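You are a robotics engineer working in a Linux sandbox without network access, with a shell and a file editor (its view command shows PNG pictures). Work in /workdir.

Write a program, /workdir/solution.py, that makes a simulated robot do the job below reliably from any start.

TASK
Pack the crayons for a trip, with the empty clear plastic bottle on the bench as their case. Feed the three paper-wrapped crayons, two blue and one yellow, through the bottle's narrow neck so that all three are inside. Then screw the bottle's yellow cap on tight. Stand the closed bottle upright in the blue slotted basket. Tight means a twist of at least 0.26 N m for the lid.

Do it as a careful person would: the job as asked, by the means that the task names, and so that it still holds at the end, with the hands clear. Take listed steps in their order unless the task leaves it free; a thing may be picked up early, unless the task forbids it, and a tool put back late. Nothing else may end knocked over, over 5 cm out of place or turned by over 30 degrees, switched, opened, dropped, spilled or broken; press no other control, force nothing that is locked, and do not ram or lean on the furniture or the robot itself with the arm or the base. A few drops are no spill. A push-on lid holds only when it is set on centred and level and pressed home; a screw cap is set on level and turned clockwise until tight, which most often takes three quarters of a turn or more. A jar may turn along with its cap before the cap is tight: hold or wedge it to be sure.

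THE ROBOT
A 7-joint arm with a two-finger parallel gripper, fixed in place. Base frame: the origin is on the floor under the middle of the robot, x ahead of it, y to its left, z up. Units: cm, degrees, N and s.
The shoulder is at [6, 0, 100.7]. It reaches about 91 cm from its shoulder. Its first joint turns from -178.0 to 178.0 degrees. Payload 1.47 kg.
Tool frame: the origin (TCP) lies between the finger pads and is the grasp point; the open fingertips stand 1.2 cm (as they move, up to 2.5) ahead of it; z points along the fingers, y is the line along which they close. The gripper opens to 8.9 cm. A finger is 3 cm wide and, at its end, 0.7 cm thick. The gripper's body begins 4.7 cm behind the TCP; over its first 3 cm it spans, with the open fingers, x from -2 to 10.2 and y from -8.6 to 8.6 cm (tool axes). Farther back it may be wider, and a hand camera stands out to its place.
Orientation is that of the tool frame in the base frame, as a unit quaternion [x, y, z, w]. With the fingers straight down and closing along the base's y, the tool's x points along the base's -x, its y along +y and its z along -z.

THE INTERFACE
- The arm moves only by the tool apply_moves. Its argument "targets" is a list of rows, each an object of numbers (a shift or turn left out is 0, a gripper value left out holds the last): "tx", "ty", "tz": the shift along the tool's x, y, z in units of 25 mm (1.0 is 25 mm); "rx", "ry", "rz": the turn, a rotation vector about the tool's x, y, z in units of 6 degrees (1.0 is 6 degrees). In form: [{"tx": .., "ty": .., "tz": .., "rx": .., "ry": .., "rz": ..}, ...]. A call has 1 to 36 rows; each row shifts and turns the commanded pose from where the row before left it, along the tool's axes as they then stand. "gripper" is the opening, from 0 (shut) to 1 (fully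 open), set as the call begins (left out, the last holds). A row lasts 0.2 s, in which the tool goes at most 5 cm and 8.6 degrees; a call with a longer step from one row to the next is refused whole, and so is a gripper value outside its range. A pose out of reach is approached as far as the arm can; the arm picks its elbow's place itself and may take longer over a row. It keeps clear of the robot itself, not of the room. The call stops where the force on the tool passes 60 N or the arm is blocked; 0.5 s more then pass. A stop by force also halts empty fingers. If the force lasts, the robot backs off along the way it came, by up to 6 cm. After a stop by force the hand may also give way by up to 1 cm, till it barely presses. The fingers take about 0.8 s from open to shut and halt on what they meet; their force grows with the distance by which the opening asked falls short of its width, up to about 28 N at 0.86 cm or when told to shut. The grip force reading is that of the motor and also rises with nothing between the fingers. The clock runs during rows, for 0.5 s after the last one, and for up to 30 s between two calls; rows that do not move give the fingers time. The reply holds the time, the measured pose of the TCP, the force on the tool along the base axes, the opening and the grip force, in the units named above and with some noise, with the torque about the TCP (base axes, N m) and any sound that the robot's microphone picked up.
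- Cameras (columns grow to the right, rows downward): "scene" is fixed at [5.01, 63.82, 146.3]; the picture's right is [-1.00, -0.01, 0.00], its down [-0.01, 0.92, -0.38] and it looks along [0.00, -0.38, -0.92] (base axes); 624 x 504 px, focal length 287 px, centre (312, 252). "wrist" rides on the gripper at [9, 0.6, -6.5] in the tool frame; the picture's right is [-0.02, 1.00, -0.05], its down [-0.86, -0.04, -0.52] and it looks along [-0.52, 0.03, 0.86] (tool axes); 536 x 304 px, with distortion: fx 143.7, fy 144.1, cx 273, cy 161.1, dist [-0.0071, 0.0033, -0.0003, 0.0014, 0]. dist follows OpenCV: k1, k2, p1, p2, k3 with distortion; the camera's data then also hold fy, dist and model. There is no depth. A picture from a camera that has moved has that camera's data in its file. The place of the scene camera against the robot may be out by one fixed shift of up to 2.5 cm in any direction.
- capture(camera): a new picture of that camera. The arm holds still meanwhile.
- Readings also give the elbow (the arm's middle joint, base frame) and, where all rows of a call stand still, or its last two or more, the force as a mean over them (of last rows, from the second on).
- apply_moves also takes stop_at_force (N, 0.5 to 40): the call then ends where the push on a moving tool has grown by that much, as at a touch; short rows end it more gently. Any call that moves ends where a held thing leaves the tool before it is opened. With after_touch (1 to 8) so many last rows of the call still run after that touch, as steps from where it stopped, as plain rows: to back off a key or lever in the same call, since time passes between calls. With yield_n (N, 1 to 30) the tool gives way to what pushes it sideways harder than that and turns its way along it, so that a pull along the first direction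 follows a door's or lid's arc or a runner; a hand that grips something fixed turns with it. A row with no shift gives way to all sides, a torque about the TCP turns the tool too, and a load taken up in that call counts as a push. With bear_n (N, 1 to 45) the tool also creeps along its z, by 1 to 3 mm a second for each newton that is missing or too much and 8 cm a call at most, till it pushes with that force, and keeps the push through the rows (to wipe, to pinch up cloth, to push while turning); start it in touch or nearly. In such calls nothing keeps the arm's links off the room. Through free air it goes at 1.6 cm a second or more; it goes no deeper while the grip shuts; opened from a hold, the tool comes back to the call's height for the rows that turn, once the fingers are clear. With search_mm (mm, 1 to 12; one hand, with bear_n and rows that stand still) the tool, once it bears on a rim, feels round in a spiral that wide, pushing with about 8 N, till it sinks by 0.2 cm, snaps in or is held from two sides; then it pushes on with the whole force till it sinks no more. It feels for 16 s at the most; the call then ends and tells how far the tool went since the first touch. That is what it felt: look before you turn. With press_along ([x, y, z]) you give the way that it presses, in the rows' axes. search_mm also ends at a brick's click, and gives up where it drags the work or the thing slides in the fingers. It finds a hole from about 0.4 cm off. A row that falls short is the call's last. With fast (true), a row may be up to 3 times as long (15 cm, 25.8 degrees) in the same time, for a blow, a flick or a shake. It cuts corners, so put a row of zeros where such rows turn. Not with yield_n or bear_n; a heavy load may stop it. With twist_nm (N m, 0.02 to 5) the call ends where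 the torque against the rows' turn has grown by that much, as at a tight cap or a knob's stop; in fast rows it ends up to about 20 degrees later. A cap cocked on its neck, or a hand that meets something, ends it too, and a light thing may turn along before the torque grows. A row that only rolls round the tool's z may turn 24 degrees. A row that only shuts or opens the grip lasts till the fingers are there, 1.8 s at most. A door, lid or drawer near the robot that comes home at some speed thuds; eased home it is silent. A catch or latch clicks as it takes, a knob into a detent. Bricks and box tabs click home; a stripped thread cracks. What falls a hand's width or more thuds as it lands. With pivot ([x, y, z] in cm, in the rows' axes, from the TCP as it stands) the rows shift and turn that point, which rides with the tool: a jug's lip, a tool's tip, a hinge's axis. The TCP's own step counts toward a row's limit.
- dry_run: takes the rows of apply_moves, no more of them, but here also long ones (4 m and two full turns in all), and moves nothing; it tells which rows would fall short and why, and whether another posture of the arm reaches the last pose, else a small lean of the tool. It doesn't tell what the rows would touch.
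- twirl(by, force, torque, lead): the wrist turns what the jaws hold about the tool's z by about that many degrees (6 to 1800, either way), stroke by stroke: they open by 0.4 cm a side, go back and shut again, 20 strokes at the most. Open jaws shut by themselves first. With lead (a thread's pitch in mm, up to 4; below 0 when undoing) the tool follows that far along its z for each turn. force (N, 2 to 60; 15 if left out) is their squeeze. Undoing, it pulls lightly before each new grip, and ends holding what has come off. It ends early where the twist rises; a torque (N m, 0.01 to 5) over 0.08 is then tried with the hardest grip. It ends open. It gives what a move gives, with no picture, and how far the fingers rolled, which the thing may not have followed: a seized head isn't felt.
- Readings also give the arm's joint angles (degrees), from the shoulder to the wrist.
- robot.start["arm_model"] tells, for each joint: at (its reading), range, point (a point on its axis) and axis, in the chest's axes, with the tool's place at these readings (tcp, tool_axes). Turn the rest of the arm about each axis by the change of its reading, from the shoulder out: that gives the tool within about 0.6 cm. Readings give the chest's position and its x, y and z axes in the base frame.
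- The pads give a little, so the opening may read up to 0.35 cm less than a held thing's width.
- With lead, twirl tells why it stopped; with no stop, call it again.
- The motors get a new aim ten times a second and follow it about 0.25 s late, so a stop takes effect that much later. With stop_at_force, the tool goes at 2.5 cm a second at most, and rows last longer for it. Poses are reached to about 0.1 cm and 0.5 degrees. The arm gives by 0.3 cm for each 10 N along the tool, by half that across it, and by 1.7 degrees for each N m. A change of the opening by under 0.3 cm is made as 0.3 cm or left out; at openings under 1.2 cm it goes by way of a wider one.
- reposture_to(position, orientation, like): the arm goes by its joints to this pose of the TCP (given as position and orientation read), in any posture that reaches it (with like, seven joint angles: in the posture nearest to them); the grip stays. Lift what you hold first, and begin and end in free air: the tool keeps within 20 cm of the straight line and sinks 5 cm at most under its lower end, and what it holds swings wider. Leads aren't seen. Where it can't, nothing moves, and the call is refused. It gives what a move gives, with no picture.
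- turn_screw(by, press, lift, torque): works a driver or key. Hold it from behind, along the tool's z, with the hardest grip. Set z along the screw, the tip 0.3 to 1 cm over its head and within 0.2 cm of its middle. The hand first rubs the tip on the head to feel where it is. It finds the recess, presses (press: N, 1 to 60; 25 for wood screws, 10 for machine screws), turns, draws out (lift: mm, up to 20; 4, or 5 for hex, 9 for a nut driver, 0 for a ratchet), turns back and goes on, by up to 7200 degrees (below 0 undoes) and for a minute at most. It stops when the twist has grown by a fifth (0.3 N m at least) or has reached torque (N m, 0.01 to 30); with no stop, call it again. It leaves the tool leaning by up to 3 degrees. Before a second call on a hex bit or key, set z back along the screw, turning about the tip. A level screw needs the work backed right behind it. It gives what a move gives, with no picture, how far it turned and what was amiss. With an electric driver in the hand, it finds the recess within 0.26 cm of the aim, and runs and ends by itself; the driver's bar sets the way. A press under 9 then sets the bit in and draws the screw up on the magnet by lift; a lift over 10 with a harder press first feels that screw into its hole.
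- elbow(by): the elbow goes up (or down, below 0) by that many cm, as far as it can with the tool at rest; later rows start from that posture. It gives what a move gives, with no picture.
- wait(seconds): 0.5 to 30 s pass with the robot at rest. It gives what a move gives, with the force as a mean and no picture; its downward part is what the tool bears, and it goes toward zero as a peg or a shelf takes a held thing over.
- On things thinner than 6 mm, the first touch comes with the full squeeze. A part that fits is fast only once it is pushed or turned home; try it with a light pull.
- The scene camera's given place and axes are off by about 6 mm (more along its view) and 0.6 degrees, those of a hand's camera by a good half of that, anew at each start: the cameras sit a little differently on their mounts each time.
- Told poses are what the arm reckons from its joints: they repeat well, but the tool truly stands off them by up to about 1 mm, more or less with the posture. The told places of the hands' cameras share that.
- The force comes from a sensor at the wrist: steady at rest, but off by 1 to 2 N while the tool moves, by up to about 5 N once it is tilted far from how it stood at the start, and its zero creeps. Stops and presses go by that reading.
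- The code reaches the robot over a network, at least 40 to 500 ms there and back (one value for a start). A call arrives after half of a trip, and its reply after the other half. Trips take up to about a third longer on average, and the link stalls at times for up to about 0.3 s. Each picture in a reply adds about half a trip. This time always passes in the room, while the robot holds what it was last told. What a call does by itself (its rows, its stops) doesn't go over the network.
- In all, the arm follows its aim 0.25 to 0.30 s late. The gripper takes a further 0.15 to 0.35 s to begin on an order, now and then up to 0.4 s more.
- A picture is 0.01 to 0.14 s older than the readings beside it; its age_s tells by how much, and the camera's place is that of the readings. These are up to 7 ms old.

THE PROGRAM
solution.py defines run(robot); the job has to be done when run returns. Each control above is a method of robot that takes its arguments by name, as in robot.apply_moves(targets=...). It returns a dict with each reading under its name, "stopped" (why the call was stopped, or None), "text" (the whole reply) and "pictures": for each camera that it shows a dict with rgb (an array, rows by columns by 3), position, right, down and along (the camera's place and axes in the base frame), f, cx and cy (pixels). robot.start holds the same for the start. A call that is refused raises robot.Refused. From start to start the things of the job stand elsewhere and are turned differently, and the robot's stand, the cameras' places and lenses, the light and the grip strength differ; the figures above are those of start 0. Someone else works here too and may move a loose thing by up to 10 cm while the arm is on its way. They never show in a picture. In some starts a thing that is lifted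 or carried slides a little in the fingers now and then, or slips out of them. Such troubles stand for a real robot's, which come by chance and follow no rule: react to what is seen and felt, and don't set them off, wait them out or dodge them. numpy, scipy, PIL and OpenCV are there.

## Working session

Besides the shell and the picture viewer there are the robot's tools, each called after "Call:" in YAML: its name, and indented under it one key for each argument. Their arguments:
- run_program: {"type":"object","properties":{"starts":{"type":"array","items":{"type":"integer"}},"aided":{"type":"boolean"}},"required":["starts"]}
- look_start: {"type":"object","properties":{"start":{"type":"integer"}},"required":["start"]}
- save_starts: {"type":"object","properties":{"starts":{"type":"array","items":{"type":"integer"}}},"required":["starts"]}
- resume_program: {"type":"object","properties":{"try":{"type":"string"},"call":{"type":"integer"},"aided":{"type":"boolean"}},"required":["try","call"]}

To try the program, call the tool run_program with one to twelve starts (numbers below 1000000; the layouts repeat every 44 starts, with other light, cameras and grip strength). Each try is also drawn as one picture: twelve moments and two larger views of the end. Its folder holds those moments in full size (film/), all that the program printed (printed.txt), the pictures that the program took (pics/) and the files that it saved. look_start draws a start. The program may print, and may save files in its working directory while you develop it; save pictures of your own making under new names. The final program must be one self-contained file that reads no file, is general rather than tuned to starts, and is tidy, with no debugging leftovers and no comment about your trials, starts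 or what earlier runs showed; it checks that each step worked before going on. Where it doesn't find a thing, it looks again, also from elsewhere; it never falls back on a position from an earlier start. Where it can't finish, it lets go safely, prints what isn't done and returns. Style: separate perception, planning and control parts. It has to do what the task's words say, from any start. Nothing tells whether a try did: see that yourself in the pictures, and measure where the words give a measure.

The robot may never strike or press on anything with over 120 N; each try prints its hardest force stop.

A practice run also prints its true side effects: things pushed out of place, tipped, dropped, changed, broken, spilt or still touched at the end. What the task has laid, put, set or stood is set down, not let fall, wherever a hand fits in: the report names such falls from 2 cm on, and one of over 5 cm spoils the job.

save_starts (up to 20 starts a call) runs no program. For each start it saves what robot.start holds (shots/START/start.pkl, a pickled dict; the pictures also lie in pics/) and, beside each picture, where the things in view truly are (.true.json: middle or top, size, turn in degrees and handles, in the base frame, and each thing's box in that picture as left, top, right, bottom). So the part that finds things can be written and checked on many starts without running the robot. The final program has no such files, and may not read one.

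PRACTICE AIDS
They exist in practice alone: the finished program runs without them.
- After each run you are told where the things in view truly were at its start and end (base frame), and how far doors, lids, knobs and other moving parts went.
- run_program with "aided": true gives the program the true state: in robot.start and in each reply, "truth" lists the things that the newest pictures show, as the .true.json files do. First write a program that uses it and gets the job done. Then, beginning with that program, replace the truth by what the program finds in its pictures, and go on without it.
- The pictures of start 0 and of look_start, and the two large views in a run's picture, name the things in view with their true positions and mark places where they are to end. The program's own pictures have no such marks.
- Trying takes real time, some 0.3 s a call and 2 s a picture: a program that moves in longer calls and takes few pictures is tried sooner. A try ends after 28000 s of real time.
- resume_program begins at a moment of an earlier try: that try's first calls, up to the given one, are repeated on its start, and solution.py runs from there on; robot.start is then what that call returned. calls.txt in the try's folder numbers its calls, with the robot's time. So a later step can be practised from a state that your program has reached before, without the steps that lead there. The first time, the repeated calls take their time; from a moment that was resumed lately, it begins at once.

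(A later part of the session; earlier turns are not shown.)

```bash
cd /workdir && wc -l src/*.py && cat src/e_job.py
```

```text
  121 src/a_head.py
  112 src/b1_view.py
  341 src/b2_find.py
  127 src/b3_map.py
   66 src/c1_kin.py
  279 src/c2_plan.py
  141 src/d_arm.py
  625 src/e_job.py
 1812 total
# ======================================================================================
# The job
# ======================================================================================

CRAYON_OPENING, CAP_OPENING = 3.0, 4.6
CRAYON_COLOURS = ["blue", "blue", "yellow"]
TIGHT, AMPLE_TWIST = 0.26, 0.32
# Stages of tightening: the push, the twist that is sought, and the stroke in degrees.
FINGERTIP_STAGES = [(57.0, 0.46, 70.0), (57.0, 0.38, 25.0), (57.0, 0.32, 20.0), (57.0, 0.28, 20.0)]
GRIPPED_STAGES = [(push, 0.38, 25.0) for push in (24.0, 32.0, 40.0, 48.0, 56.0)]
MOST_STEPS, MOST_SETBACKS = 100, 14


@dataclass
class Hold:
    """A thing in the fingers. Its points, and the one that it rests on, are in the tool frame."""
    thing: str
    final: bool
    width: float
    axes: np.ndarray
    foot: np.ndarray
    body: np.ndarray
    colour: str = "yellow"
    failures: int = 0

    @property
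    def points(self):
        return np.vstack([hand_points(self.width + 1.0), self.body])


class Job:
    def __init__(self, robot):
        self.arm = Arm(robot)
        self.kinematics = Kinematics(robot.start)
        self.shoulder = self.kinematics.shoulder
        self.planner = Planner(self.kinematics)
        self.scene = self.site = self.hold = self.last_ring = None
        self.unpacked = list(CRAYON_COLOURS)
        self.false_crayons = []
        self.bottle_moves = self.setbacks = 0
        self.must_look = True
        self.cap_top, self.twists = None, []

    @property
    def capped(self):
        return self.cap_top is not None

    @property
    def twist(self):
        return max(self.twists, default=0.0)

    @property
    def stowed(self):
        return (self.capped and not self.hold and self.scene.bottle_in_basket
                and not self.scene.bottle_leans)

    # ---- Getting about and looking ----

    def plan(self, scene, options, points, what):
        option = self.planner.choose(scene, options, self.arm.posture, points)
        if option is None:
            raise Setback(f"the hand has no clear way to {what}")
        log('PLAN', what, option.cost)
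        return option

    def follow(self, *poses, **options):
        if not all(self.arm.move(pose, **options) for pose in poses):
            raise Setback("the arm was stopped on its way")

    def swing_to(self, option, points, straight):
        """Swings through free air to the option's entry; tells whether the arm found a way."""
        arm, arrived = self.arm, False
        for waypoint in self.planner.waypoints(self.scene, arm.posture, option, points, straight):
            arrived = arm.swing(*waypoint)
            if arm.stopped:
                raise Setback("the arm was stopped on its way")
        return arrived

    def go_to(self, option, points):
        """Goes out to free air, across, and in to the option's first pose."""
        self.withdraw()
        self.check_hold()
        if not any(self.swing_to(option, points, straight) for straight in (bool(self.hold), False)):
            raise Setback("the arm found no way across")
        self.site = option
        self.follow(option.way_in[1], option.poses[0], pace=1.5, stop_at_force=10.0)

    def withdraw(self):
        """Goes up and back out to free air the way the hand came in."""
        arm, site, self.site = self.arm, self.site, None
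        if site is None:
            return
        above = at_height(arm.aim.position, site.poses[0].position[2])
        for place, pace in ((above, 1.0), (site.way_in[1].position, 1.5), (site.way_in[0].position, 3.0)):
            if place[2] > arm.aim.position[2] - 0.5 and np.linalg.norm(place - arm.aim.position) > 0.5:
                goal = Pose(place, arm.aim.axes)
                if not arm.move(goal, pace) and arm.dropped:
                    arm.move(goal, pace)

    def survey(self):
        """Looks the whole bench over, from other places after each setback."""
        self.withdraw()
        self.arm.grip(FULL_OPENING)
        shift = (0.0, 6.0, -6.0)[self.setbacks % 3]
        poses, views = survey_poses(self.shoulder, shift), []
        for pose, posture, reached in zip(poses, *self.kinematics.solve(poses)):
            if reached and self.arm.swing(pose, posture):
                views.append(self.arm.look())
        if self.scene is None:
            self.arm.mount[:] = calibrate_mount(views)
        elif self.scene.bottle:
            self.last_ring = self.scene.ring
        self.scene = read_scene(views, self.shoulder, self.capped, self.scene and self.scene.bench, self.last_ring)
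        self.must_look = False
        if self.capped and self.scene.bottle:
            self.scene.ring[2] = self.cap_top - CAP_CROWN - RING_DEPTH
        log('SCENE', self.scene.bench, self.scene.basket and self.scene.basket.foot[:2], 'ring', self.scene.ring, 'cap', self.scene.cap, [(*c.place[:2].round(1).tolist(), round(c.yaw), c.colour[0], round(float(c.score), 2)) for c in self.scene.crayons[:4]])

    def sight_bottle(self):
        """Measures the neck anew; tells whether it is about where it was thought to be."""
        scene = self.scene
        found = find_necks(self.arm.look(), scene.ring[2], self.capped, scene.ring)
        if not found:
            raise Setback("the bottle isn't where it was")
        shift, scene.ring = flat_distance(found[0].place, scene.ring), found[0].place
        log('RING' if shift < 1.5 else 'NOTE bottle moved', found[0].place, found[0].score, shift)
        return shift < 1.5

    # ---- Taking things up and laying them down ----

    def approach(self, scene, grasps, place_of, opening, what):
        """Brings the hand over a thing for the best grasp, or takes up the bottle if in the way."""
        options = [Option([pose.shifted(HOVER * UP), pose], grasp.cost, grasp)
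                   for grasp in grasps for pose in [place_of(grasp)]]
        points = hand_points(opening)
        option = self.planner.choose(scene, options, self.arm.posture, points)
        cost = option.cost if option else 100
        if cost > 14 and scene.bottle and self.bottle_moves < 3:
            freed = self.planner.choose(replace(scene, ring=None), options, self.arm.posture, points)
            log('NOTE cramped', what, cost, freed and freed.cost)
            if freed and freed.cost < cost - 7:
                return self.pick_bottle()
        if option is None:
            raise Setback(f"the hand has no clear way to {what}")
        log('PLAN', what, option.label, option.cost)
        self.withdraw()
        self.arm.grip(opening)
        self.go_to(option, points)
        return option.label

    def take(self, thing, final, widths, foot, body, colour="yellow"):
        """Shuts the fingers on a thing whose points are given in the base frame."""
        arm, opening = self.arm, self.arm.opening
        arm.grip(0.0)
        if not widths[0] < arm.opening < widths[1]:
            arm.grip(opening)
            raise Setback(f"the fingers missed the {thing}")
        pose = arm.pose
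        self.hold = Hold(thing, final, arm.opening, pose.axes, pose.to_tool(foot) * [1, 0, 1],
                         pose.to_tool(body), colour)
        arm.look()  # debug

    @property
    def slipped(self):
        return bool(self.hold) and abs(self.arm.opening - self.hold.width) > 0.3

    def check_hold(self):
        if self.slipped:
            raise Setback(f"the {self.hold.thing} slipped")

    def lower_to_bench(self):
        lowest = self.arm.pose.to_base(self.hold.points)[:, 2].min()
        self.arm.touch_down(lowest - self.scene.bench + 0.3, pace=0.25)

    def lay_down(self):
        """Sets what is held on a free spot; it stays low on the way if the way is clear."""
        arm, hold = self.arm, self.hold
        scene = replace(self.scene, ring=None) if hold.thing == "bottle" else self.scene
        spots = free_spots(scene, self.shoulder, arm.pose.position)
        rests = [(Pose.placing(hold.foot, spot + 0.1 * UP, turn("z", yaw) @ hold.axes), cost)
                 for (spot, cost), yaw in product(spots, YAWS[::2])]
        options = [Option([*poses_between(rest.shifted(lift * UP), start, 8), rest], cost + lift / 4)
                   for (rest, cost), lift in product(rests, (0.8, 3.0, 8.0))
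                   for start in [Pose(at_height(arm.aim.position, rest.position[2] + lift), arm.aim.axes)]
                   if rest.axes[:, 1] @ arm.aim.axes[:, 1] > -0.1 and arm.aim.to_base(hold.foot)[2] < scene.bench + 9]
        option = self.planner.choose(scene, options, arm.posture, hold.points)
        log('LOW', option and (option.cost, option.poses[0].position))
        if option and (option.cost < 20 or hold.thing == "bottle"):
            self.follow(option.poses[-2], pace=0.6)
            if not self.slipped:
                self.site = option
                self.follow(option.poses[0], pace=1.0, turn_pace=5.0)
        else:
            options = [Option([rest.shifted(HOVER * UP), rest], cost) for rest, cost in rests]
            option = self.plan(scene, options, hold.points, "a free spot")
            self.go_to(option, hold.points)
        self.lower_to_bench()
        place = arm.pose.to_base(hold.foot)
        if hold.thing == "bottle":
            self.scene.ring = at_height(place, self.scene.ring[2])
            self.leave_bottle()
            arm.grip(CAP_OPENING + 1.0)
            if not self.must_look:
                self.sight_bottle()
            return
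        arm.release(CAP_OPENING)
        self.hold = None
        arm.rise(HOVER)
        if hold.thing == "cap":
            scene.cap = best_place(find_caps(arm.look(), scene.bench, place))
        else:
            scene.crayons[:0] = [replace(seen, score=1.0) for seen in find_crayons(arm.look(), scene.bench, place)
                                 if flat_distance(seen.place, place) < 7 and seen.colour == hold.colour][:1]

    def go_over_bottle(self):
        """Brings the open hand over the bottle; gives the grasp, or None if the bottle has moved."""
        scene = self.scene
        outward, around = bearing(scene.ring - self.shoulder), replace(scene, ring=None)
        grasps = [CapGrasp(outward, 0.0)]
        if not self.capped:
            grasps += [CapGrasp(outward + yaw, pitch) for yaw, pitch in product((-30, 0, 30), (12.0, 25.0))]
        if scene.bottle_leans:
            inward, around.basket = bearing(scene.basket.foot - scene.ring), None
            grasps = [CapGrasp(inward + yaw, pitch) for yaw, pitch in product((0, 180), (0.0, -12.0, 12.0))]
        grasp = self.approach(around, grasps, lambda grasp: grasp.pose(scene.ring, scene.mouth[2]),
                              CAP_OPENING + 1.0, "the bottle")
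        return grasp if self.sight_bottle() else None

    def pick_bottle(self):
        """Takes the bottle from above: by its neck to move it aside, or by its cap to stow it."""
        scene, grasp = self.scene, self.go_over_bottle()
        if grasp is None:
            return
        lie = Pose(scene.ring, hand_axes(0.0))
        if scene.bottle_leans:
            inward = bearing(scene.basket.foot - scene.ring)
            lie = Pose(scene.ring + 0.7 * heading(inward), hand_axes(inward, 22.0))
        self.take_bottle(grasp.pose(lie.position, scene.ring[2] - 1.0), lie, self.capped)
        self.bottle_moves += 1

    def pick_fallen_bottle(self):
        """Takes a lying bottle by its head, so that it stands when it is laid down."""
        scene, head = self.scene, self.scene.fallen_bottle
        grasp = self.approach(scene, HEAD_GRASPS, lambda grasp: grasp.pose(head), CAP_OPENING + 1.0, "the bottle")
        log('NOTE fallen', head.place, head.yaw, grasp)
        scene.ring, self.must_look = at_height(head.place, scene.bench + RING_HEIGHT), True
        ring = head.place + self.capped * HEAD_RISE * heading(head.yaw)
        self.take_bottle(grasp.pose(head), Pose(ring, hand_axes(head.yaw, 90.0)), False)
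        self.hold.axes = self.hold.axes @ turn("y", -90.0)

    def take_bottle(self, pose, lie, final):
        """Sinks to the pose and grips the bottle; lie is at its ring, with z toward its foot."""
        self.arm.settle(pose.shifted(3.5 * UP))
        if self.arm.touch_down(3.5, pace=0.3):
            raise Setback("the fingers caught on the bottle")
        foot = (self.scene.ring[2] - self.scene.bench) * UP
        body = np.vstack([foot + circle(BOTTLE_RADIUS, 10) - z * UP for z in (0, 4, 8, 12, 16)])
        self.take("bottle", final, (2.2, 3.6), lie.to_base(foot), lie.to_base(body))

    def leave_bottle(self):
        """Holds the light bottle down while letting go, and makes sure that it stays behind."""
        arm = self.arm
        for _ in range(3):
            arm.rise(-0.15)
            arm.release(CAP_OPENING - 0.3)
            arm.rise(3.4, 0.2)
            arm.grip(0.0)
            if arm.opening < 1.0:
                self.hold = None
                return
            log('NOTE lifted')
            arm.touch_down(4.0)
        raise Setback("the bottle clings to the fingers")

    # ---- The crayons ----

    def next_crayon(self):
        """The likeliest crayon on the bench that is still missed or else is plain to see."""
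        def credit(seen):
            return seen.score - 0.15 * sum(agree(seen, other) for other in self.false_crayons)

        return max((seen for seen in self.scene.crayons
                    if seen.colour in self.unpacked or credit(seen) > SURE), key=credit, default=None)

    def pick_crayon(self):
        scene, arm, crayon = self.scene, self.arm, self.next_crayon()
        if crayon is None:
            raise Setback("a crayon isn't to be seen")
        others = [seen for seen in scene.crayons if seen is not crayon]
        grasp = self.approach(replace(scene, crayons=others), CRAYON_GRASPS,
                              lambda grasp: grasp.pose(crayon, scene.bench), CRAYON_OPENING + 0.6, "a crayon")
        if grasp is None:
            return
        scene.crayons = others
        found = [seen for seen in find_crayons(arm.look(), scene.bench, crayon.place) if agree(seen, crayon)]
        if not found:
            self.false_crayons.append(crayon)
            raise Setback("a crayon isn't where it was")
        if crayon.colour not in self.unpacked:
            self.unpacked.append(crayon.colour)
        crayon = replace(found[0], yaw=crayon.yaw + (found[0].yaw - crayon.yaw + 90) % 180 - 90)
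        log('CRAYON', crayon.place, crayon.yaw, crayon.score)
        arm.move(grasp.pose(crayon, scene.bench + 0.9), 1.0, gripper=CRAYON_OPENING / FULL_OPENING)
        touched = arm.touch_down(2.0)
        level = arm.pose.to_base(hand_points(CRAYON_OPENING))[:, 2].min()
        log('BENCH', level, level - scene.bench)
        if not touched or abs(level - scene.bench) > 0.6:
            raise Setback("the fingers didn't get down to the bench")
        scene.set_bench(level)
        way = heading(bearing(arm.pose.axes[:, 0]))
        middle = crayon.place + grasp.offset * (way - heading(crayon.yaw + 180 * grasp.flip))
        ends = at_height(middle, level + CRAYON_RADIUS) + np.outer([-0.5, 0.5], CRAYON_LENGTH * way)
        self.take("crayon", grasp.final, (0.5, 1.2), at_height(middle, level), ends, crayon.colour)

    def feed_crayon(self):
        scene, arm, hold = self.scene, self.arm, self.hold
        tail, lead = hold.body * [1, 0, 1]
        way = (lead - tail) / np.linalg.norm(lead - tail)
        pitch = np.degrees(np.arcsin(way[2]))
        depth = (lead - [FINGER_HALF_WIDTH, 0, FINGER_REACH]) @ way - 0.8

        def poses(yaw):
            return [Pose.placing(lead, scene.mouth + height * UP, hand_axes(yaw, lean))
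                    for height, lean in ((5.0, -18.0), (1.5, pitch - 90), (-depth, pitch - 90))]

        option = self.plan(replace(scene, ring=None), [Option(poses(yaw), 0.0, yaw) for yaw in YAWS],
                           hold.points, "the bottle")
        self.go_to(option, hold.points)
        if not self.sight_bottle():
            return
        above, aligned, _ = poses(option.label)
        for aside in (0.0, 0.6, -0.6):
            self.follow(aligned, aligned.shifted(aside * heading(option.label)), pace=1.0, turn_pace=5.0)
            self.check_hold()
            arm.look()  # debug
            if not arm.touch_down(depth + 1.5, 2.5, 0.3):
                break
            log('NOTE rim hit', aside)
        else:
            raise Setback("a crayon didn't go down the neck")
        if not ring_shows(arm.look(), scene.ring):
            raise Setback("the bottle isn't under the crayon")
        arm.grip(2.2)
        self.count_crayon_in()
        self.follow(aligned, above, pace=1.0, turn_pace=5.0)

    def count_crayon_in(self):
        """Notes that a crayon has gone down the neck; after the last, the bench is searched."""
        self.unpacked.remove(self.hold.colour)
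        self.hold = None
        self.must_look = not self.unpacked

    # ---- The cap ----

    def pick_cap(self):
        scene, arm = self.scene, self.arm
        if scene.cap is None:
            raise Setback("the cap isn't to be seen")
        grasp = self.approach(replace(scene, cap=None), CAP_GRASPS,
                              lambda grasp: grasp.pose(scene.cap, scene.bench), CAP_OPENING, "the cap")
        if grasp is None:
            return
        view, expected = arm.look(), scene.cap
        scene.cap = cap = best_place(find_caps(view, scene.bench, expected))
        log('CAP', cap)
        if cap is None or flat_distance(cap, expected) > 1.5:
            log('NOTE cap moved', expected, cap)
            return
        upturned = shows_hollow(view, cap, scene.bench)
        if upturned and self.turn_cap_over():
            return
        arm.settle(grasp.pose(cap, scene.bench + 1.6))
        arm.touch_down(1.6, pace=0.3)
        foot = at_height(cap, scene.bench)
        self.take("cap", grasp.final and not upturned, (2.8, 3.6), foot, [foot])
        scene.cap = None

    def turn_cap_over(self):
        """Turns the cap over where it lies; tells whether there is room for that."""
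        scene, arm, points = self.scene, self.arm, hand_points(CAP_OPENING)
        option = self.planner.choose(replace(scene, cap=None), cap_rolls(scene.cap, scene.bench), arm.posture, points)
        log('NOTE upturned', option and option.cost)
        if option is None or option.cost > 20:
            return False
        self.go_to(option, points)
        for stop, holding in zip(option.label, (False, True, False, True)):
            self.follow(stop.shifted(2.0 * UP), pace=1.0, turn_pace=4.0)
            arm.settle(stop.shifted(1.6 * UP))
            arm.touch_down(1.6, pace=0.3)
            if holding:
                arm.release(CAP_OPENING)
            else:
                arm.grip(0.0)
            arm.look()  # debug
            arm.rise(2.0, 0.3)
        return True

    def set_cap_on(self):
        """Sets the cap over the neck and runs it down its thread."""
        scene, arm, hold = self.scene, self.arm, self.hold
        yaw = bearing(scene.ring - self.shoulder) + 150

        def pose(ahead, height, lean=0.0):
            edge = scene.mouth + (CAP_BORE + ahead) * heading(yaw) + height * UP
            return Pose.placing(hold.foot + [CAP_BORE, 0, 0], edge, hand_axes(yaw, -lean))

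        option = self.plan(replace(scene, ring=None), [Option([pose(0, 5.5), pose(0, 0)])], hold.points, "the neck")
        self.go_to(option, hold.points)
        if not self.sight_bottle():
            return
        arm.settle(pose(0.6, 0.8))
        self.check_hold()
        arm.tare()
        met = arm.touch_down(2.2, 1.5, 0.12)
        self.check_hold()
        if not met:
            raise Setback("the cap didn't meet the neck")
        log('RIM', arm.pose.to_base(hold.foot)[2] - scene.mouth[2])
        hold.foot[2] = arm.pose.to_tool(scene.mouth)[2]
        # The fit is too close to aim for: the cap's lowered edge hooks the neck and centres it.
        self.follow(pose(0.6, 0.3), pose(0.7, 0.3, 18), pose(0.7, -0.3, 18), pose(-0.4, -0.3, 18),
                    pose(-0.4, -0.3), pose(0, -0.3), pace=0.15, turn_pace=2.0)
        met = arm.touch_down(1.8, 2.5, 0.12)
        self.check_hold()
        sunk = scene.mouth[2] - arm.pose.to_base(hold.foot)[2]
        log('SUNK', sunk)
        arm.look()  # debug
        if not met or sunk < 0.45:
            raise Setback("the cap didn't sink over the neck")
        self.hold, self.cap_top = None, scene.mouth[2] + CAP_CROWN
        for push in (7.0, 8.0, 9.0):
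            arm.press(scene.ring, push)
            arm.spin(100.0, 12.0, twist_nm=TIGHT)
        arm.press(scene.ring, 2.0)
        log('DOWN', scene.mouth[2] - arm.pose.to_base(hold.foot)[2])
        self.leave_bottle()

    def wind_back(self, height):
        """Readies the wrist for a long turn, with the fingertips this far above the cap's top."""
        arm, top = self.arm, at_height(self.scene.ring, self.cap_top)
        arm.spin(-(arm.posture[6] + 150), 22.0)
        arm.settle(pinch_pose(top + height * UP, bearing(top - self.shoulder) + 150, 0.0))
        arm.tare()

    def pinch_cap(self):
        """Takes hold of the cap where it is on the bottle, over nearly all its height."""
        self.arm.grip(CAP_OPENING)
        self.wind_back(0.5)
        if self.arm.touch_down(CAP_HEIGHT + 0.3, pace=0.3):
            raise Setback("the fingers caught on the cap")
        foot = at_height(self.scene.ring, self.cap_top - CAP_HEIGHT)
        self.take("cap", True, (2.8, 3.6), foot, [foot])

    def tighten_by_top(self):
        """Turns the cap with shut fingertips that bear down, so the bench holds the bottle back."""
        arm = self.arm
        if self.go_over_bottle() is None:
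            return
        arm.grip(0.0)
        self.wind_back(1.4)
        if not arm.touch_down(2.0):
            raise Setback("the fingers didn't meet the cap")
        log('TOP', arm.pose.position[2] - FINGER_REACH - self.cap_top)
        self.cap_top = arm.pose.position[2] - FINGER_REACH
        on_thread = self.cap_top - self.scene.mouth[2] < CAP_HEIGHT - 0.45
        if on_thread:
            self.bear_and_turn(FINGERTIP_STAGES)
        arm.rise(1.0, 0.3)
        if not on_thread:
            log('NOTE cap on the rim')
            self.pinch_cap()
            self.cap_top = None

    def tighten_by_side(self):
        """Fingers that slip on the cap's top may do better round its side."""
        if self.go_over_bottle():
            self.pinch_cap()
            self.hold = None
            self.bear_and_turn(GRIPPED_STAGES)
            self.leave_bottle()

    def bear_and_turn(self, stages):
        """Tries pushes and twists in turn until a twist is met twice; notes the most it felt."""
        arm, ring, twist = self.arm, self.scene.ring, 0.0
        lowest, opening = arm.pose.position[2] - 0.45, arm.opening
        for push, goal, stroke in stages:
            met = 0
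            for _ in range(2):
                holds = arm.press(ring, push, lowest) and abs(arm.opening - opening) < 0.3
                if holds:
                    arm.spin(stroke, 3.5, twist_nm=goal - np.clip(arm.rest()[1], -0.05, 0.05))
                    twist = max(twist, goal if arm.twisted else arm.load[1])
                    met += arm.twisted
                log('TWIST', push, goal, holds, arm.twisted, arm.load, arm.pose.position[2] - lowest - 0.45, arm.opening)
            if met == 2 or arm.pose.position[2] < lowest or abs(arm.opening - opening) > 0.3:
                break
        arm.press(ring, 2.0)
        self.twists.append(twist)
        log('TIGHT', twist)

    def stow(self):
        scene, arm, hold = self.scene, self.arm, self.hold
        if scene.basket is None:
            raise Setback("the basket isn't to be seen")
        around = replace(scene, ring=None, basket=None)
        option = self.planner.choose_path(around, stow_paths(scene, self.shoulder, arm.aim, hold.foot), arm.posture, hold.points)
        if option is None:
            raise Setback("the bottle has no clear way to the basket")
        lifted, over, inside = option.label
        log('PLAN stow', option.cost, over.axes[2, 2])
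        if self.site:
            self.follow(arm.aim.shifted(2.0 * UP), pace=0.6)
        self.follow(lifted, pace=2.0)
        self.site = None
        self.follow(over, pace=2.0)
        expected, scene.basket = scene.basket, find_basket([arm.look(hold.body)], scene.bench, scene.basket.foot)
        log('BASKET', scene.basket and (scene.basket.foot - expected.foot, scene.basket.heights))
        if scene.basket is None or flat_distance(scene.basket.foot, expected.foot) > 1.2:
            return
        self.site = Option([inside.shifted(1.5 * UP)], way_in=[over, inside.shifted(1.5 * UP)])
        self.follow(inside, pace=1.5, stop_at_force=6.0)
        if not arm.touch_down(3.0):
            raise Setback("the bottle didn't meet the basket's floor")
        self.check_hold()
        arm.look()  # debug
        scene.ring = arm.pose.to_base(hold.foot) + (scene.ring[2] - scene.bench) * UP
        log('FLOOR', arm.pose.to_base(hold.foot) - scene.basket.foot)
        self.leave_bottle()
        self.withdraw()
        arm.grip(FULL_OPENING)
        self.sight_bottle()
        scene.basket = find_basket([arm.look()], scene.bench, scene.basket.foot)
        if not self.stowed:
            raise Setback("the bottle isn't seen to stand in the basket")

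    # ---- The whole ----

    def next_step(self):
        """The step that the state of the job calls for, or None when all is done."""
        hold = self.hold
        if hold and not hold.final:
            return self.lay_down
        if hold:
            return {"crayon": self.feed_crayon, "cap": self.set_cap_on, "bottle": self.stow}[hold.thing]
        if self.must_look:
            return self.survey
        if self.scene.fallen_bottle:
            return self.pick_fallen_bottle
        if self.scene.ring is None:
            raise Setback("the bottle isn't to be seen")
        ways = (self.tighten_by_top, self.tighten_by_top, self.tighten_by_side)[len(self.twists):]
        if self.capped and self.twist < AMPLE_TWIST and ways:
            return ways[0]
        if self.capped and self.scene.basket is None:
            raise Setback("the basket isn't to be seen")
        if self.capped:
            return None if self.stowed else self.pick_bottle
        if self.unpacked or self.next_crayon():
            return self.pick_crayon
        well_placed = 34 < flat_distance(self.scene.ring, self.shoulder) < 53
        return self.pick_cap if well_placed or self.bottle_moves > 3 else self.pick_bottle

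    def recover(self):
        """After a setback: a hold gets a second try; else the thing is put down and sought anew."""
        arm, hold = self.arm, self.hold
        self.setbacks += 1
        if hold and arm.opening > 0.4:
            hold.failures += 1
            hold.final &= hold.failures < 2 and not self.slipped
            hold.width = arm.opening
        elif hold:
            self.note_loss()
            arm.rise(HOVER, 0.3)
        self.must_look = not (self.hold and hold.final)

    def note_loss(self):
        """A crayon that slid out in the neck is packed; a lost bottle is sought under the hand."""
        scene, pose, hold = self.scene, self.arm.pose, self.hold
        if hold.thing == "crayon" and flat_distance(pose.to_base(hold.body[1]), scene.ring) < 2:
            self.count_crayon_in()
        elif hold.thing == "bottle":
            scene.ring = at_height(pose.position, scene.ring[2])
        self.hold = None

    def let_go(self):
        """Sets down what is still held, on a free spot or else right below, and clears away."""
        if self.hold:
            with suppress(Setback):
                self.lay_down()
        if self.hold:
            self.lower_to_bench()
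            self.arm.release(CAP_OPENING)
            self.arm.rise(10.0)
        self.withdraw()

    def undone(self):
        """The parts of the job that aren't done."""
        parts = {f"crayons not in the bottle: {', '.join(self.unpacked)}": not self.unpacked,
                 "the cap isn't on the bottle": self.capped,
                 f"the cap wasn't felt to take {TIGHT} N m": self.twist >= TIGHT,
                 "the closed bottle isn't seen to stand in the basket": self.stowed}
        return [part for part, done in parts.items() if not done]

    def do(self):
        for _ in range(MOST_STEPS):
            try:
                step = self.next_step()
                if step is None:
                    break
                step()
            except Setback as setback:
                log('SETBACK', setback, '|', self.arm.reading['stopped'])
                self.arm.look()  # debug
                self.recover()
                if self.setbacks > MOST_SETBACKS:
                    print(f"Giving up: {setback}.")
                    break
        self.let_go()
        log('END', self.unpacked, self.capped, self.twist, self.stowed, self.setbacks)
        print(f"Not done: {'; '.join(self.undone())}." if self.undone() else
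              f"Done; the cap took a twist of at least {self.twist:.2f} N m.")


def run(robot):
    Job(robot).do()
```

```bash
cd /workdir && cat src/a_head.py src/c1_kin.py src/c2_plan.py
```

```text
"""Pack three crayons into a bottle, screw its cap on tight and stand it in the blue basket.

The program has four parts: perception (pictures to places), planning (places to poses),
control (poses to robot calls) and the job, which joins them and checks every step.
Units are cm, degrees, N and N m; places are in the base frame unless said otherwise.
"""
from contextlib import suppress
from copy import copy
from dataclasses import dataclass, replace
from functools import cached_property
from itertools import compress, product

import cv2
import numpy as np
from scipy import ndimage, optimize
from scipy.spatial.transform import Rotation

# Usual sizes of the things; their places and the heights that matter are measured.
BENCH_HEIGHT = 76.0
CRAYON_LENGTH, CRAYON_RADIUS = 9.2, 0.4
CAP_RADIUS, CAP_BORE, CAP_HEIGHT, CAP_CROWN = 1.58, 1.4, 1.3, 0.35
CAP_SEEMS = 0.48  # The height of the middle of the yellow that the cap and its shadow show.
HEAD_HEIGHT, HEAD_RISE = 1.84, 0.55  # Cap and ring as one, and their middle above the ring.
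BOTTLE_RADIUS, BOTTLE_HEIGHT = 3.2, 21.3
RING_RADIUS, RING_DEPTH = 1.45, 1.34
RING_HEIGHT, LABEL_EDGE = BOTTLE_HEIGHT - RING_DEPTH, 6.7
BASKET_FOOT_RADIUS, BASKET_RIM_RADIUS, BASKET_HEIGHT = 7.0, 10.35, 21.0

# The hand.
FULL_OPENING = 8.9
FINGER_REACH, FINGER_HALF_WIDTH = 2.5, 1.5
FINGER_EDGES = [  # An open finger's outline as the camera sees it; y counts from the pad.
    ((-1.37, 0.0, -1.8), (-1.37, 0.0, 0.5)), ((-0.8, 0.0, 1.12), (0.8, 0.0, 1.12)),
    ((1.5, 0.3, 1.18), (1.5, 0.6, 1.18)), ((1.5, 0.79, -0.1), (1.5, 0.79, 0.9)),
    ((0.81, 1.41, -2.0), (0.81, 1.41, -0.7))]

FOREARM_RADIUS, COLUMN_RADIUS = 7.5, 7.0
STAND_POLE, STAND_RADIUS = np.array([-10.0, 17.7, 0.0]), 32.0

SEARCH_REACH = 14.0
HEIGHT_ERROR = 0.6  # How far a height from crossing rays may be off.
SURE = 0.72
UP = np.array([0.0, 0.0, 1.0])


# ======================================================================================
# Geometry
# ======================================================================================

def turn(axis, degrees):
    return Rotation.from_euler(axis, degrees, degrees=True).as_matrix()


def heading(degrees):
    angle = np.radians(degrees)
    return np.stack([np.cos(angle), np.sin(angle), 0 * angle], -1)


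def bearing(vector):
    return float(np.degrees(np.arctan2(vector[1], vector[0])))


def flat_distance(a, b):
    return np.linalg.norm(np.asarray(a)[..., :2] - np.asarray(b)[..., :2], axis=-1)


def at_height(point, z):
    return np.array([point[0], point[1], z])


def hand_axes(yaw, pitch=0.0):
    """Fingers down with the camera toward yaw; pitch swings the fingers to the camera's side."""
    return turn("z", yaw) @ np.diag([1.0, -1.0, -1.0]) @ turn("y", pitch)


@dataclass(frozen=True)
class Pose:
    position: np.ndarray
    axes: np.ndarray

    def shifted(self, shift):
        return Pose(self.position + shift, self.axes)

    def to_base(self, points):
        return self.position + np.asarray(points) @ self.axes.T

    def to_tool(self, points):
        return (np.asarray(points) - self.position) @ self.axes

    @staticmethod
    def placing(tool_point, place, axes):
        """The pose with these axes that brings a point of the tool frame to a place."""
        return Pose(place - axes @ tool_point, axes)


def circle(radius, count=32):
    angles = np.linspace(0, 2 * np.pi, count, endpoint=False)
    return radius * np.column_stack([np.cos(angles), np.sin(angles), np.zeros(count)])


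def square(half, step):
    """A level grid of offsets around the origin; x runs along its first index."""
    steps = np.arange(-round(half / step), round(half / step) + 1) * step
    return np.stack(np.meshgrid(steps, steps, [0.0], indexing="ij"), -1)[:, :, 0]


def finger_reach(opening):
    return float(np.interp(opening, [3.0, 4.5, 6.5, FULL_OPENING], [FINGER_REACH, 2.4, 2.05, 1.25]))


def gripper_boxes(opening):
    """The fingers, their knuckles and the palm as (x, y, z) ranges in the tool frame."""
    inner, tip = opening / 2, finger_reach(opening)
    finger = np.array([[(-1.5, 1.5), (inner, inner + 0.8), (tip - 1.2, tip)],
                       [(-1.5, 1.5), (inner, inner + 1.4), (tip - 4.5, tip - 1.2)],
                       [(-1.2, 1.2), (0.9 * inner, inner + 3.4), (-4.0, tip - 4.2)],
                       [(-0.7, 0.7), (0.6 * inner, 0.8 * inner + 5.5), (-6.8, -4.0)]])
    palm = [(-2.0, 2.0), (-5.3, 5.3), (-8.0, -4.7)]
    return np.array([*finger, *np.sort(finger * [[1], [-1], [1]]), palm])


# ======================================================================================
# Planning
# ======================================================================================

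class Kinematics:
    """Forward and inverse kinematics of the arm, for many postures at once."""

    def __init__(self, start):
        model = start["arm_model"]
        chest, axes = np.array(start["chest position"]), np.array(start["chest axes"])
        self.rest = np.array(model["at"])
        self.low, self.high = np.array(model["range"]).T + [[6.0], [-6.0]]
        self.points = chest + np.array(model["point"]) @ axes
        self.axes = np.array(model["axis"]) @ axes
        self.tool = Pose(chest + np.array(model["tcp"]) @ axes,
                         (np.array(model["tool_axes"]) @ axes).T)
        self.shoulder = self.points[0]

    def forward(self, postures):
        """The tool's position and axes, and a point on each joint's axis and that axis."""
        angles = np.radians(np.atleast_2d(postures) - self.rest)
        rotation, shift = Rotation.identity(len(angles)), np.zeros((len(angles), 3))
        points, axes = [], []
        for angle, point, axis in zip(angles.T, self.points, self.axes):
            points.append(rotation.apply(point) + shift)
            axes.append(rotation.apply(axis))
            rotation = rotation * Rotation.from_rotvec(angle[:, None] * axis)
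            shift = points[-1] - rotation.apply(point)
        return (rotation.apply(self.tool.position) + shift, rotation.as_matrix() @ self.tool.axes,
                np.stack(points, 1), np.stack(axes, 1))

    def solve(self, poses, seeds=None):
        """Postures for the poses, elbow up unless seeds say otherwise, and which are reached."""
        places = np.array([pose.position for pose in poses])
        frames = np.array([pose.axes for pose in poses])
        postures = self._elbow_up(places, frames) if seeds is None else np.array(seeds, float)
        home = postures.copy()
        for step in range(40):
            place, frame, points, axes = self.forward(postures)
            twist = Rotation.from_matrix(frames @ frame.transpose(0, 2, 1)).as_rotvec()
            error = np.hstack([(places - place) / 30, twist])
            jacobian = np.concatenate([np.cross(axes, place[:, None] - points) / 30, axes], 2)
            pull = np.radians(home - postures) * [0, 0, 1, 0, 0.3, 0, 0] * (0.3 if step < 25 else 0)
            rest = error - np.einsum("nji,nj->ni", jacobian, pull)
            gram = jacobian.transpose(0, 2, 1) @ jacobian + 0.003 * np.eye(6)
            change = np.degrees(pull + (jacobian @ np.linalg.solve(gram, rest[..., None]))[..., 0])
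            change /= np.maximum(1, np.abs(change).max(1, keepdims=True) / 20)
            postures[:, :6] = np.clip(postures + change, self.low, self.high)[:, :6]
            postures[:, 6] += change[:, 6]
        if seeds is None:
            flipped = (postures[:, 5] < 0) & (np.abs(postures[:, 4]) > 90)
            postures[flipped, 4:] = postures[flipped, 4:] * [1, -1, 1] + [180, 0, 180]
            postures = (postures + 180) % 360 - 180
        reached = ((np.linalg.norm(error, axis=1) < 0.005)
                   & (postures[:, 6] > self.low[6]) & (postures[:, 6] < self.high[6]))
        return postures, reached

    def _elbow_up(self, places, frames):
        wrists = places - 25 * frames[:, :, 2] - self.shoulder
        postures = np.tile([0.0, 10.0, 0.0, 95.0, 0.0, 70.0, 0.0], (len(places), 1))
        postures[:, 0] = np.degrees(np.arctan2(wrists[:, 1], wrists[:, 0]))
        left = Rotation.from_matrix(self.forward(postures)[1].transpose(0, 2, 1) @ frames).as_quat()
        postures[:, 6] = np.degrees(2 * np.arctan2(left[:, 2], left[:, 3]))
        return postures


def surface_points(boxes, spacing):
    points = []
    for box in boxes:
        steps = [np.linspace(low, high, int((high - low) / spacing) + 2) for low, high in box]
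        grid = np.stack(np.meshgrid(*steps, indexing="ij"), -1).reshape(-1, 3)
        points.append(grid[np.isclose(grid[:, :, None], box).any((1, 2))])
    return np.vstack(points)


def hand_points(opening):
    """Points all over the hand in the tool frame: gripper, body, wrist, camera and fittings."""
    body = [circle(1.0, 16) * [depth, width, 0] + z * UP for z, depth, width in (
        (-5, 3.3, 5.5), (-8, 3.6, 5.6), (-12, 3.8, 5.5), (-15.5, 3.9, 5.0), (-19, 3.9, 3.9),
        (-22, 3.9, 3.9), (-25, 3.9, 3.9), (-28, 3.9, 3.9), (-31, 3.5, 3.5))]
    fittings = np.array([[(7.6, 11.6), (-1.6, 1.6), (-10.7, -6.5)],
                         [(3.8, 8.0), (-0.5, 0.5), (-13.0, -10.5)],
                         [(-6.0, -3.7), (-1.6, 1.6), (-12.8, -9.0)],
                         [(-0.9, 0.9), (-5.6, -3.8), (-18.6, -16.5)]])
    return np.vstack([surface_points(gripper_boxes(opening), 2.9), *body,
                      surface_points(fittings, 2.9)])


@dataclass
class Option:
    """One way to do a step: the poses that the hand passes, its cost, and what it stands for."""
    poses: list
    cost: float = 0.0
    label: object = None
    way_in: list = None
    posture: np.ndarray = None


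class Planner:
    """Picks the option that the arm can follow best without coming near to other things."""
    FREE_AIR = 30.0

    def __init__(self, kinematics):
        self.kinematics = kinematics

    def _rate(self, scene, options, posture, points):
        """The options that are in reach, best first, each with its cost with and without risk."""
        stages, reached, rated = [], True, []
        for poses in zip(*(option.poses for option in options)):
            postures, solved = self.kinematics.solve(poses, stages[-1] if stages else None)
            stages.append(postures)
            reached &= solved
        for option, *postures in compress(zip(options, *stages), np.atleast_1d(reached)):
            swept, postures = np.vstack([pose.to_base(points) for pose in option.poses]), np.array(postures)
            cost = option.cost + self._strain(postures) + np.abs(postures[0] - posture).max() / 400
            rated.append((cost + self._risk(scene, swept, postures), cost, option, postures, swept))
        return sorted((row for row in rated if row[0] < 100), key=lambda row: row[0])

    def choose_path(self, scene, options, posture, points):
        """The best of options that begin where the hand is, or None."""
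        rated = self._rate(scene, options, posture, points)
        return replace(rated[0][2], cost=rated[0][0]) if rated else None

    def choose(self, scene, options, posture, points):
        """The best option for a hand made of these points, or None.

        It comes with the poses that lead to it from free air, and the posture for the first.
        """
        best = Option([], 100.0)
        for least, cost, option, postures, swept in self._rate(scene, options, posture, points)[:40]:
            if least > best.cost - 0.3:
                break
            for way, entry, detour in self._ways_in(scene, option.poses[0], postures[0], points):
                corners = [pose.to_base(points) for pose in (*way, option.poses[0])]
                passed = [swept, *np.linspace(*corners[:2], 16), *np.linspace(*corners[1:], 4)]
                total = cost + detour + self._strain(entry[None]) + self._risk(
                    scene, np.vstack(passed), np.vstack([postures, np.linspace(entry, postures[0], 4)]))
                if total < best.cost:
                    best = replace(option, cost=total, way_in=way, posture=entry)
        return best if best.poses else None

    def _ways_in(self, scene, pose, posture, points):
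        """Ways down from free air, on a slant or with a last step sideways, that are in reach."""
        lowest = pose.to_base(points[points[:, 2] < FINGER_REACH + 0.1])[:, 2].min()
        rise = max(scene.bench + self.FREE_AIR - lowest, 0)
        inward = heading(bearing(self.kinematics.shoulder - pose.position))
        backward = -at_height(pose.axes[:, 2], 0)
        bends = [(slant, 0 * UP) for slant in (0 * UP, 0.3 * inward, 0.6 * inward, 0.5 * backward,
                                               1.2 * backward)]
        bends += [(0 * UP, step * way) for step, way in product((3.0, 8.0), heading(YAWS[::3]))]
        ways = [[pose.shifted(step + rise * (UP + slant)), pose.shifted(step)] for slant, step in bends]
        detours = [np.linalg.norm(slant) + np.linalg.norm(step) / 8 for slant, step in bends]
        entries, reached = self.kinematics.solve([way[0] for way in ways], [posture] * len(ways))
        return compress(zip(ways, entries, detours), reached)

    def _strain(self, postures):
        """A cost for postures near a joint's limit, or with a straight elbow or wrist."""
        spare = np.minimum(postures - self.kinematics.low, self.kinematics.high - postures).min(1)
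        return (2 * ramp(spare, 15, 0) + 2 * ramp(postures[:, 3], 45, 15)
                + 6 * ramp(np.abs(postures[:, 5]), 25, 5)).max()

    def _risk(self, scene, points, postures):
        """A cost for coming near to things with these points and the forearm; 100 for a touch."""
        joints = self.kinematics.forward(postures)[2]
        forearm = np.linspace(joints[:, 3], joints[:, 5], 8).reshape(-1, 3)

        def gap(thing, of=points):
            return min(thing.distance(of).min(), thing.distance(forearm).min() - FOREARM_RADIUS)

        risk = 100 * (min(points[:, 2].min() + 0.1, forearm[:, 2].min() - FOREARM_RADIUS) < scene.bench)
        links = np.vstack([forearm, (joints[:, 1] + joints[:, 3]) / 2])
        stand = min(flat_distance(links, STAND_POLE).min() - FOREARM_RADIUS,
                    flat_distance(points, STAND_POLE).min() - 2,
                    flat_distance(points, self.kinematics.shoulder).min() - COLUMN_RADIUS - 3)
        risk += np.interp(stand, [0.0, 2.0, 6.0], [100, 5, 0])
        if scene.bottle:
            risk += np.interp(gap(scene.bottle), [0.3, 1.0, 2.0, 5.0], [100, 8, 2, 0])
        if scene.basket:
            risk += np.interp(gap(scene.basket), [0.0, 0.6, 1.5, 4.0], [100, 6, 1, 0])
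        high = points[:, 2] > scene.bench + 7
        risk += np.interp(gap(scene.clutter, points[high]), [-3.0, -1.0, 1.0, 4.0], [100, 12, 2, 0])
        low = points[~high]
        if len(low):
            risk += 8 * ramp(scene.clutter.distance(low), 1.0, -2.0).max() ** 2
            gaps = [crayon_distance(seen, low).min() for seen in scene.crayons if seen.score > SURE]
            if scene.cap is not None:
                gaps.append(np.linalg.norm(low - scene.cap, axis=1).min() - CAP_RADIUS)
            risk += 6 * ramp(min(gaps, default=1.0), 0.9, 0.2)
        return risk

    def waypoints(self, scene, posture, option, points, straight):
        """Poses and postures for a swing to the entry, raised wherever the hand would dip.

        A straight swing keeps what the hand carries over the bench.
        """
        count = int(np.abs(option.posture - posture)[:6].max() / (35 if straight else 50)) + 2
        postures = np.linspace(posture, option.posture, count + 1)
        places, frames = self.kinematics.forward(postures)[:2]
        line = np.linspace(places[0], places[-1], count + 1)
        poses = [Pose(*pose) for pose in zip(line if straight else places, frames)][1:-1]
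        poses = [pose.shifted(max(scene.bench + self.FREE_AIR - pose.to_base(points)[:, 2].min(), 0) * UP)
                 for pose in poses]
        needed = np.linalg.norm([pose.position for pose in poses] - places[1:-1], axis=1) > 1.5
        needed |= np.linalg.norm(line - places, axis=1)[1:-1] > 15
        postures, reached = self.kinematics.solve(poses, postures[1:-1])
        return [*compress(zip(poses, postures), reached & needed), (option.way_in[0], option.posture)]


def survey_poses(shoulder, shift):
    """Poses high over the bench from which the camera looks down on all that is in reach."""
    arcs = ((46.0, 124.0, 25.0, np.linspace(102, -23, 6)), (36.0, 108.0, 20.0, np.linspace(-15, 100, 6)),
            (62.0, 108.0, 30.0, np.linspace(103, -11, 7)))
    return [Pose(at_height(shoulder + (radius + abs(shift) / 2) * heading(azimuth + shift), height),
                 hand_axes(azimuth + 3 * shift, pitch))
            for radius, height, pitch, azimuths in arcs for azimuth in azimuths]


YAWS = np.arange(0.0, 360.0, 15.0)
HOVER = 4.0


def pinch_pose(place, yaw, pitch):
    """The pose in which the lowest edge or corner of the fingers is at this place."""
    corner = np.array([-FINGER_HALF_WIDTH * np.sign(pitch), 0.0, FINGER_REACH])
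    return Pose.placing(corner, place, hand_axes(yaw, pitch))


@dataclass
class CrayonGrasp:
    """A pinch behind a crayon's middle, with the fingers leaning toward its free end."""
    flip: int
    pitch: float
    offset: float
    skew: float

    @property
    def final(self):
        """Whether the crayon can go into the bottle from this hold, or has to be laid down again."""
        return abs(self.skew) <= 20 and self.pitch >= 20 and self.offset > 1

    @property
    def cost(self):
        return (abs(self.pitch - 35) / 15 + abs(self.offset - 2.0) / 2 + 0.3 * self.flip
                + abs(self.skew) / 8 + (0 if self.final else 4))

    def pose(self, crayon, bench):
        yaw = crayon.yaw + 180 * self.flip
        place = at_height(crayon.place - self.offset * heading(yaw), bench)
        return pinch_pose(place, yaw + self.skew, self.pitch)


@dataclass
class CapGrasp:
    """A pinch across the cap; it can be screwed on only from a hold straight from above."""
    yaw: float
    pitch: float

    @property
    def final(self):
        return self.pitch == 0

    @property
    def cost(self):
        return 0 if self.final else 4 + abs(self.pitch) / 50

    def pose(self, cap, bench):
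        back = np.sign(self.pitch) * np.interp(abs(self.pitch), [12, 25, 50], [1.3, 0.5, 0.0])
        return pinch_pose(at_height(cap - back * heading(self.yaw), bench + 0.2), self.yaw, self.pitch)


@dataclass
class HeadGrasp:
    """A pinch on the head of a lying bottle, with the fingers leaning toward its foot."""
    pitch: float

    @property
    def cost(self):
        return abs(self.pitch - 50) / 15

    def pose(self, head):
        return Pose.placing([0, 0, 1.2], head.place, hand_axes(head.yaw, self.pitch))


HEAD_GRASPS = [HeadGrasp(pitch) for pitch in (0.0, 15.0, 30.0, 45.0, 60.0)]
CRAYON_GRASPS = [CrayonGrasp(flip, pitch, offset, skew) for flip, pitch, offset, skew in product(
    (0, 1), (0.0, 12.0, 25.0, 35.0, 45.0, 55.0), (2.0, 0.0, -2.0), (0, -20, 20, -40, 40, -60, 60))]
CAP_GRASPS = [CapGrasp(*angles) for angles in product(YAWS, (0.0, -6.0, 6.0, -12.0, 12.0, 25.0, 38.0, 50.0))]


def cap_rolls(cap, bench):
    """Ways to turn the cap over on its spot: onto its edge, and from a second pinch on over."""
    options = []
    for yaw in YAWS:
        stops = [pinch_pose(at_height(cap + ahead * heading(yaw), bench + 0.1), yaw, pitch)
                 for ahead, pitch in ((0.0, 60), (2.1, -30), (-0.7, 60), (1.2, -30))]
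        swing = [pose.shifted(2.0 * UP) for pose in poses_between(*stops[:2], 5)]
        options.append(Option([*swing, stops[1]], label=stops))
    return options


def free_spots(scene, shoulder, near):
    """Roomy places on the bench, in easy reach and best near this place, with their costs."""
    places, bare = scene.bare[:, :3], scene.bare[:, 3]
    room = [scene.clutter.distance(places + 2 * UP) + 3, scene.clutter.distance(places + 16 * UP)]
    room += [vessel.distance(places + 14 * UP) for vessel in scene.vessels]
    room += [crayon_distance(seen, places) for seen in scene.crayons if seen.score > SURE]
    room += [] if scene.cap is None else [flat_distance(places, scene.cap) - 3]
    costs = (np.interp(bare, [2, 4, 6, 10], [10, 3, 1, 0]) + np.interp(np.min(room, 0), [3, 8, 14], [30, 4, 0])
             + np.interp(flat_distance(places, shoulder), [25, 39, 47, 60, 90], [10, 0, 0, 10, 60])
             + flat_distance(places, near) / 15)
    spots = []
    for place, cost in zip(places[np.argsort(costs)], np.sort(costs)):
        if len(spots) < 10 and all(flat_distance(place, other) > 3.5 for other, _ in spots):
            spots.append((place, cost))
    return spots


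def stow_paths(scene, shoulder, pose, foot):
    """Paths for a bottle that hangs from the hand: up, over the basket's rim and down inside.

    High up the arm doesn't reach far, so there the hand leans back and the foot swings out.
    """
    def standing(place, height, lean):
        axes = hand_axes(bearing(place - shoulder), lean - np.degrees(np.arctan2(foot[0], foot[2])))
        return Pose.placing(foot, at_height(place, scene.bench + height), axes)

    basket, options = scene.basket, []
    for above, lean, inward in product((3.0, 6.0), (8.0, 14.0, 20.0, 26.0, 32.0), (0.0, 1.0, 2.0)):
        goal = basket.foot - inward * heading(bearing(basket.foot - shoulder))
        height = basket.heights[-1] + above
        corners = [standing(pose.to_base(foot), height, min(lean, 14.0)), standing(goal, height, lean),
                   standing(goal, 2.0, 0.0)]
        poses = [*poses_between(pose, corners[0], 5)[1:], *poses_between(*corners[:2], 9)[1:],
                 *poses_between(*corners[1:], 4)[1:]]
        options.append(Option(poses, above / 10 + lean / 15 + inward, corners))
    return options


def poses_between(first, last, count):
    twist = Rotation.from_matrix(first.axes.T @ last.axes).as_rotvec()
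    return [Pose(first.position + share * (last.position - first.position),
                 first.axes @ Rotation.from_rotvec(share * twist).as_matrix())
            for share in np.linspace(0, 1, count)]
```

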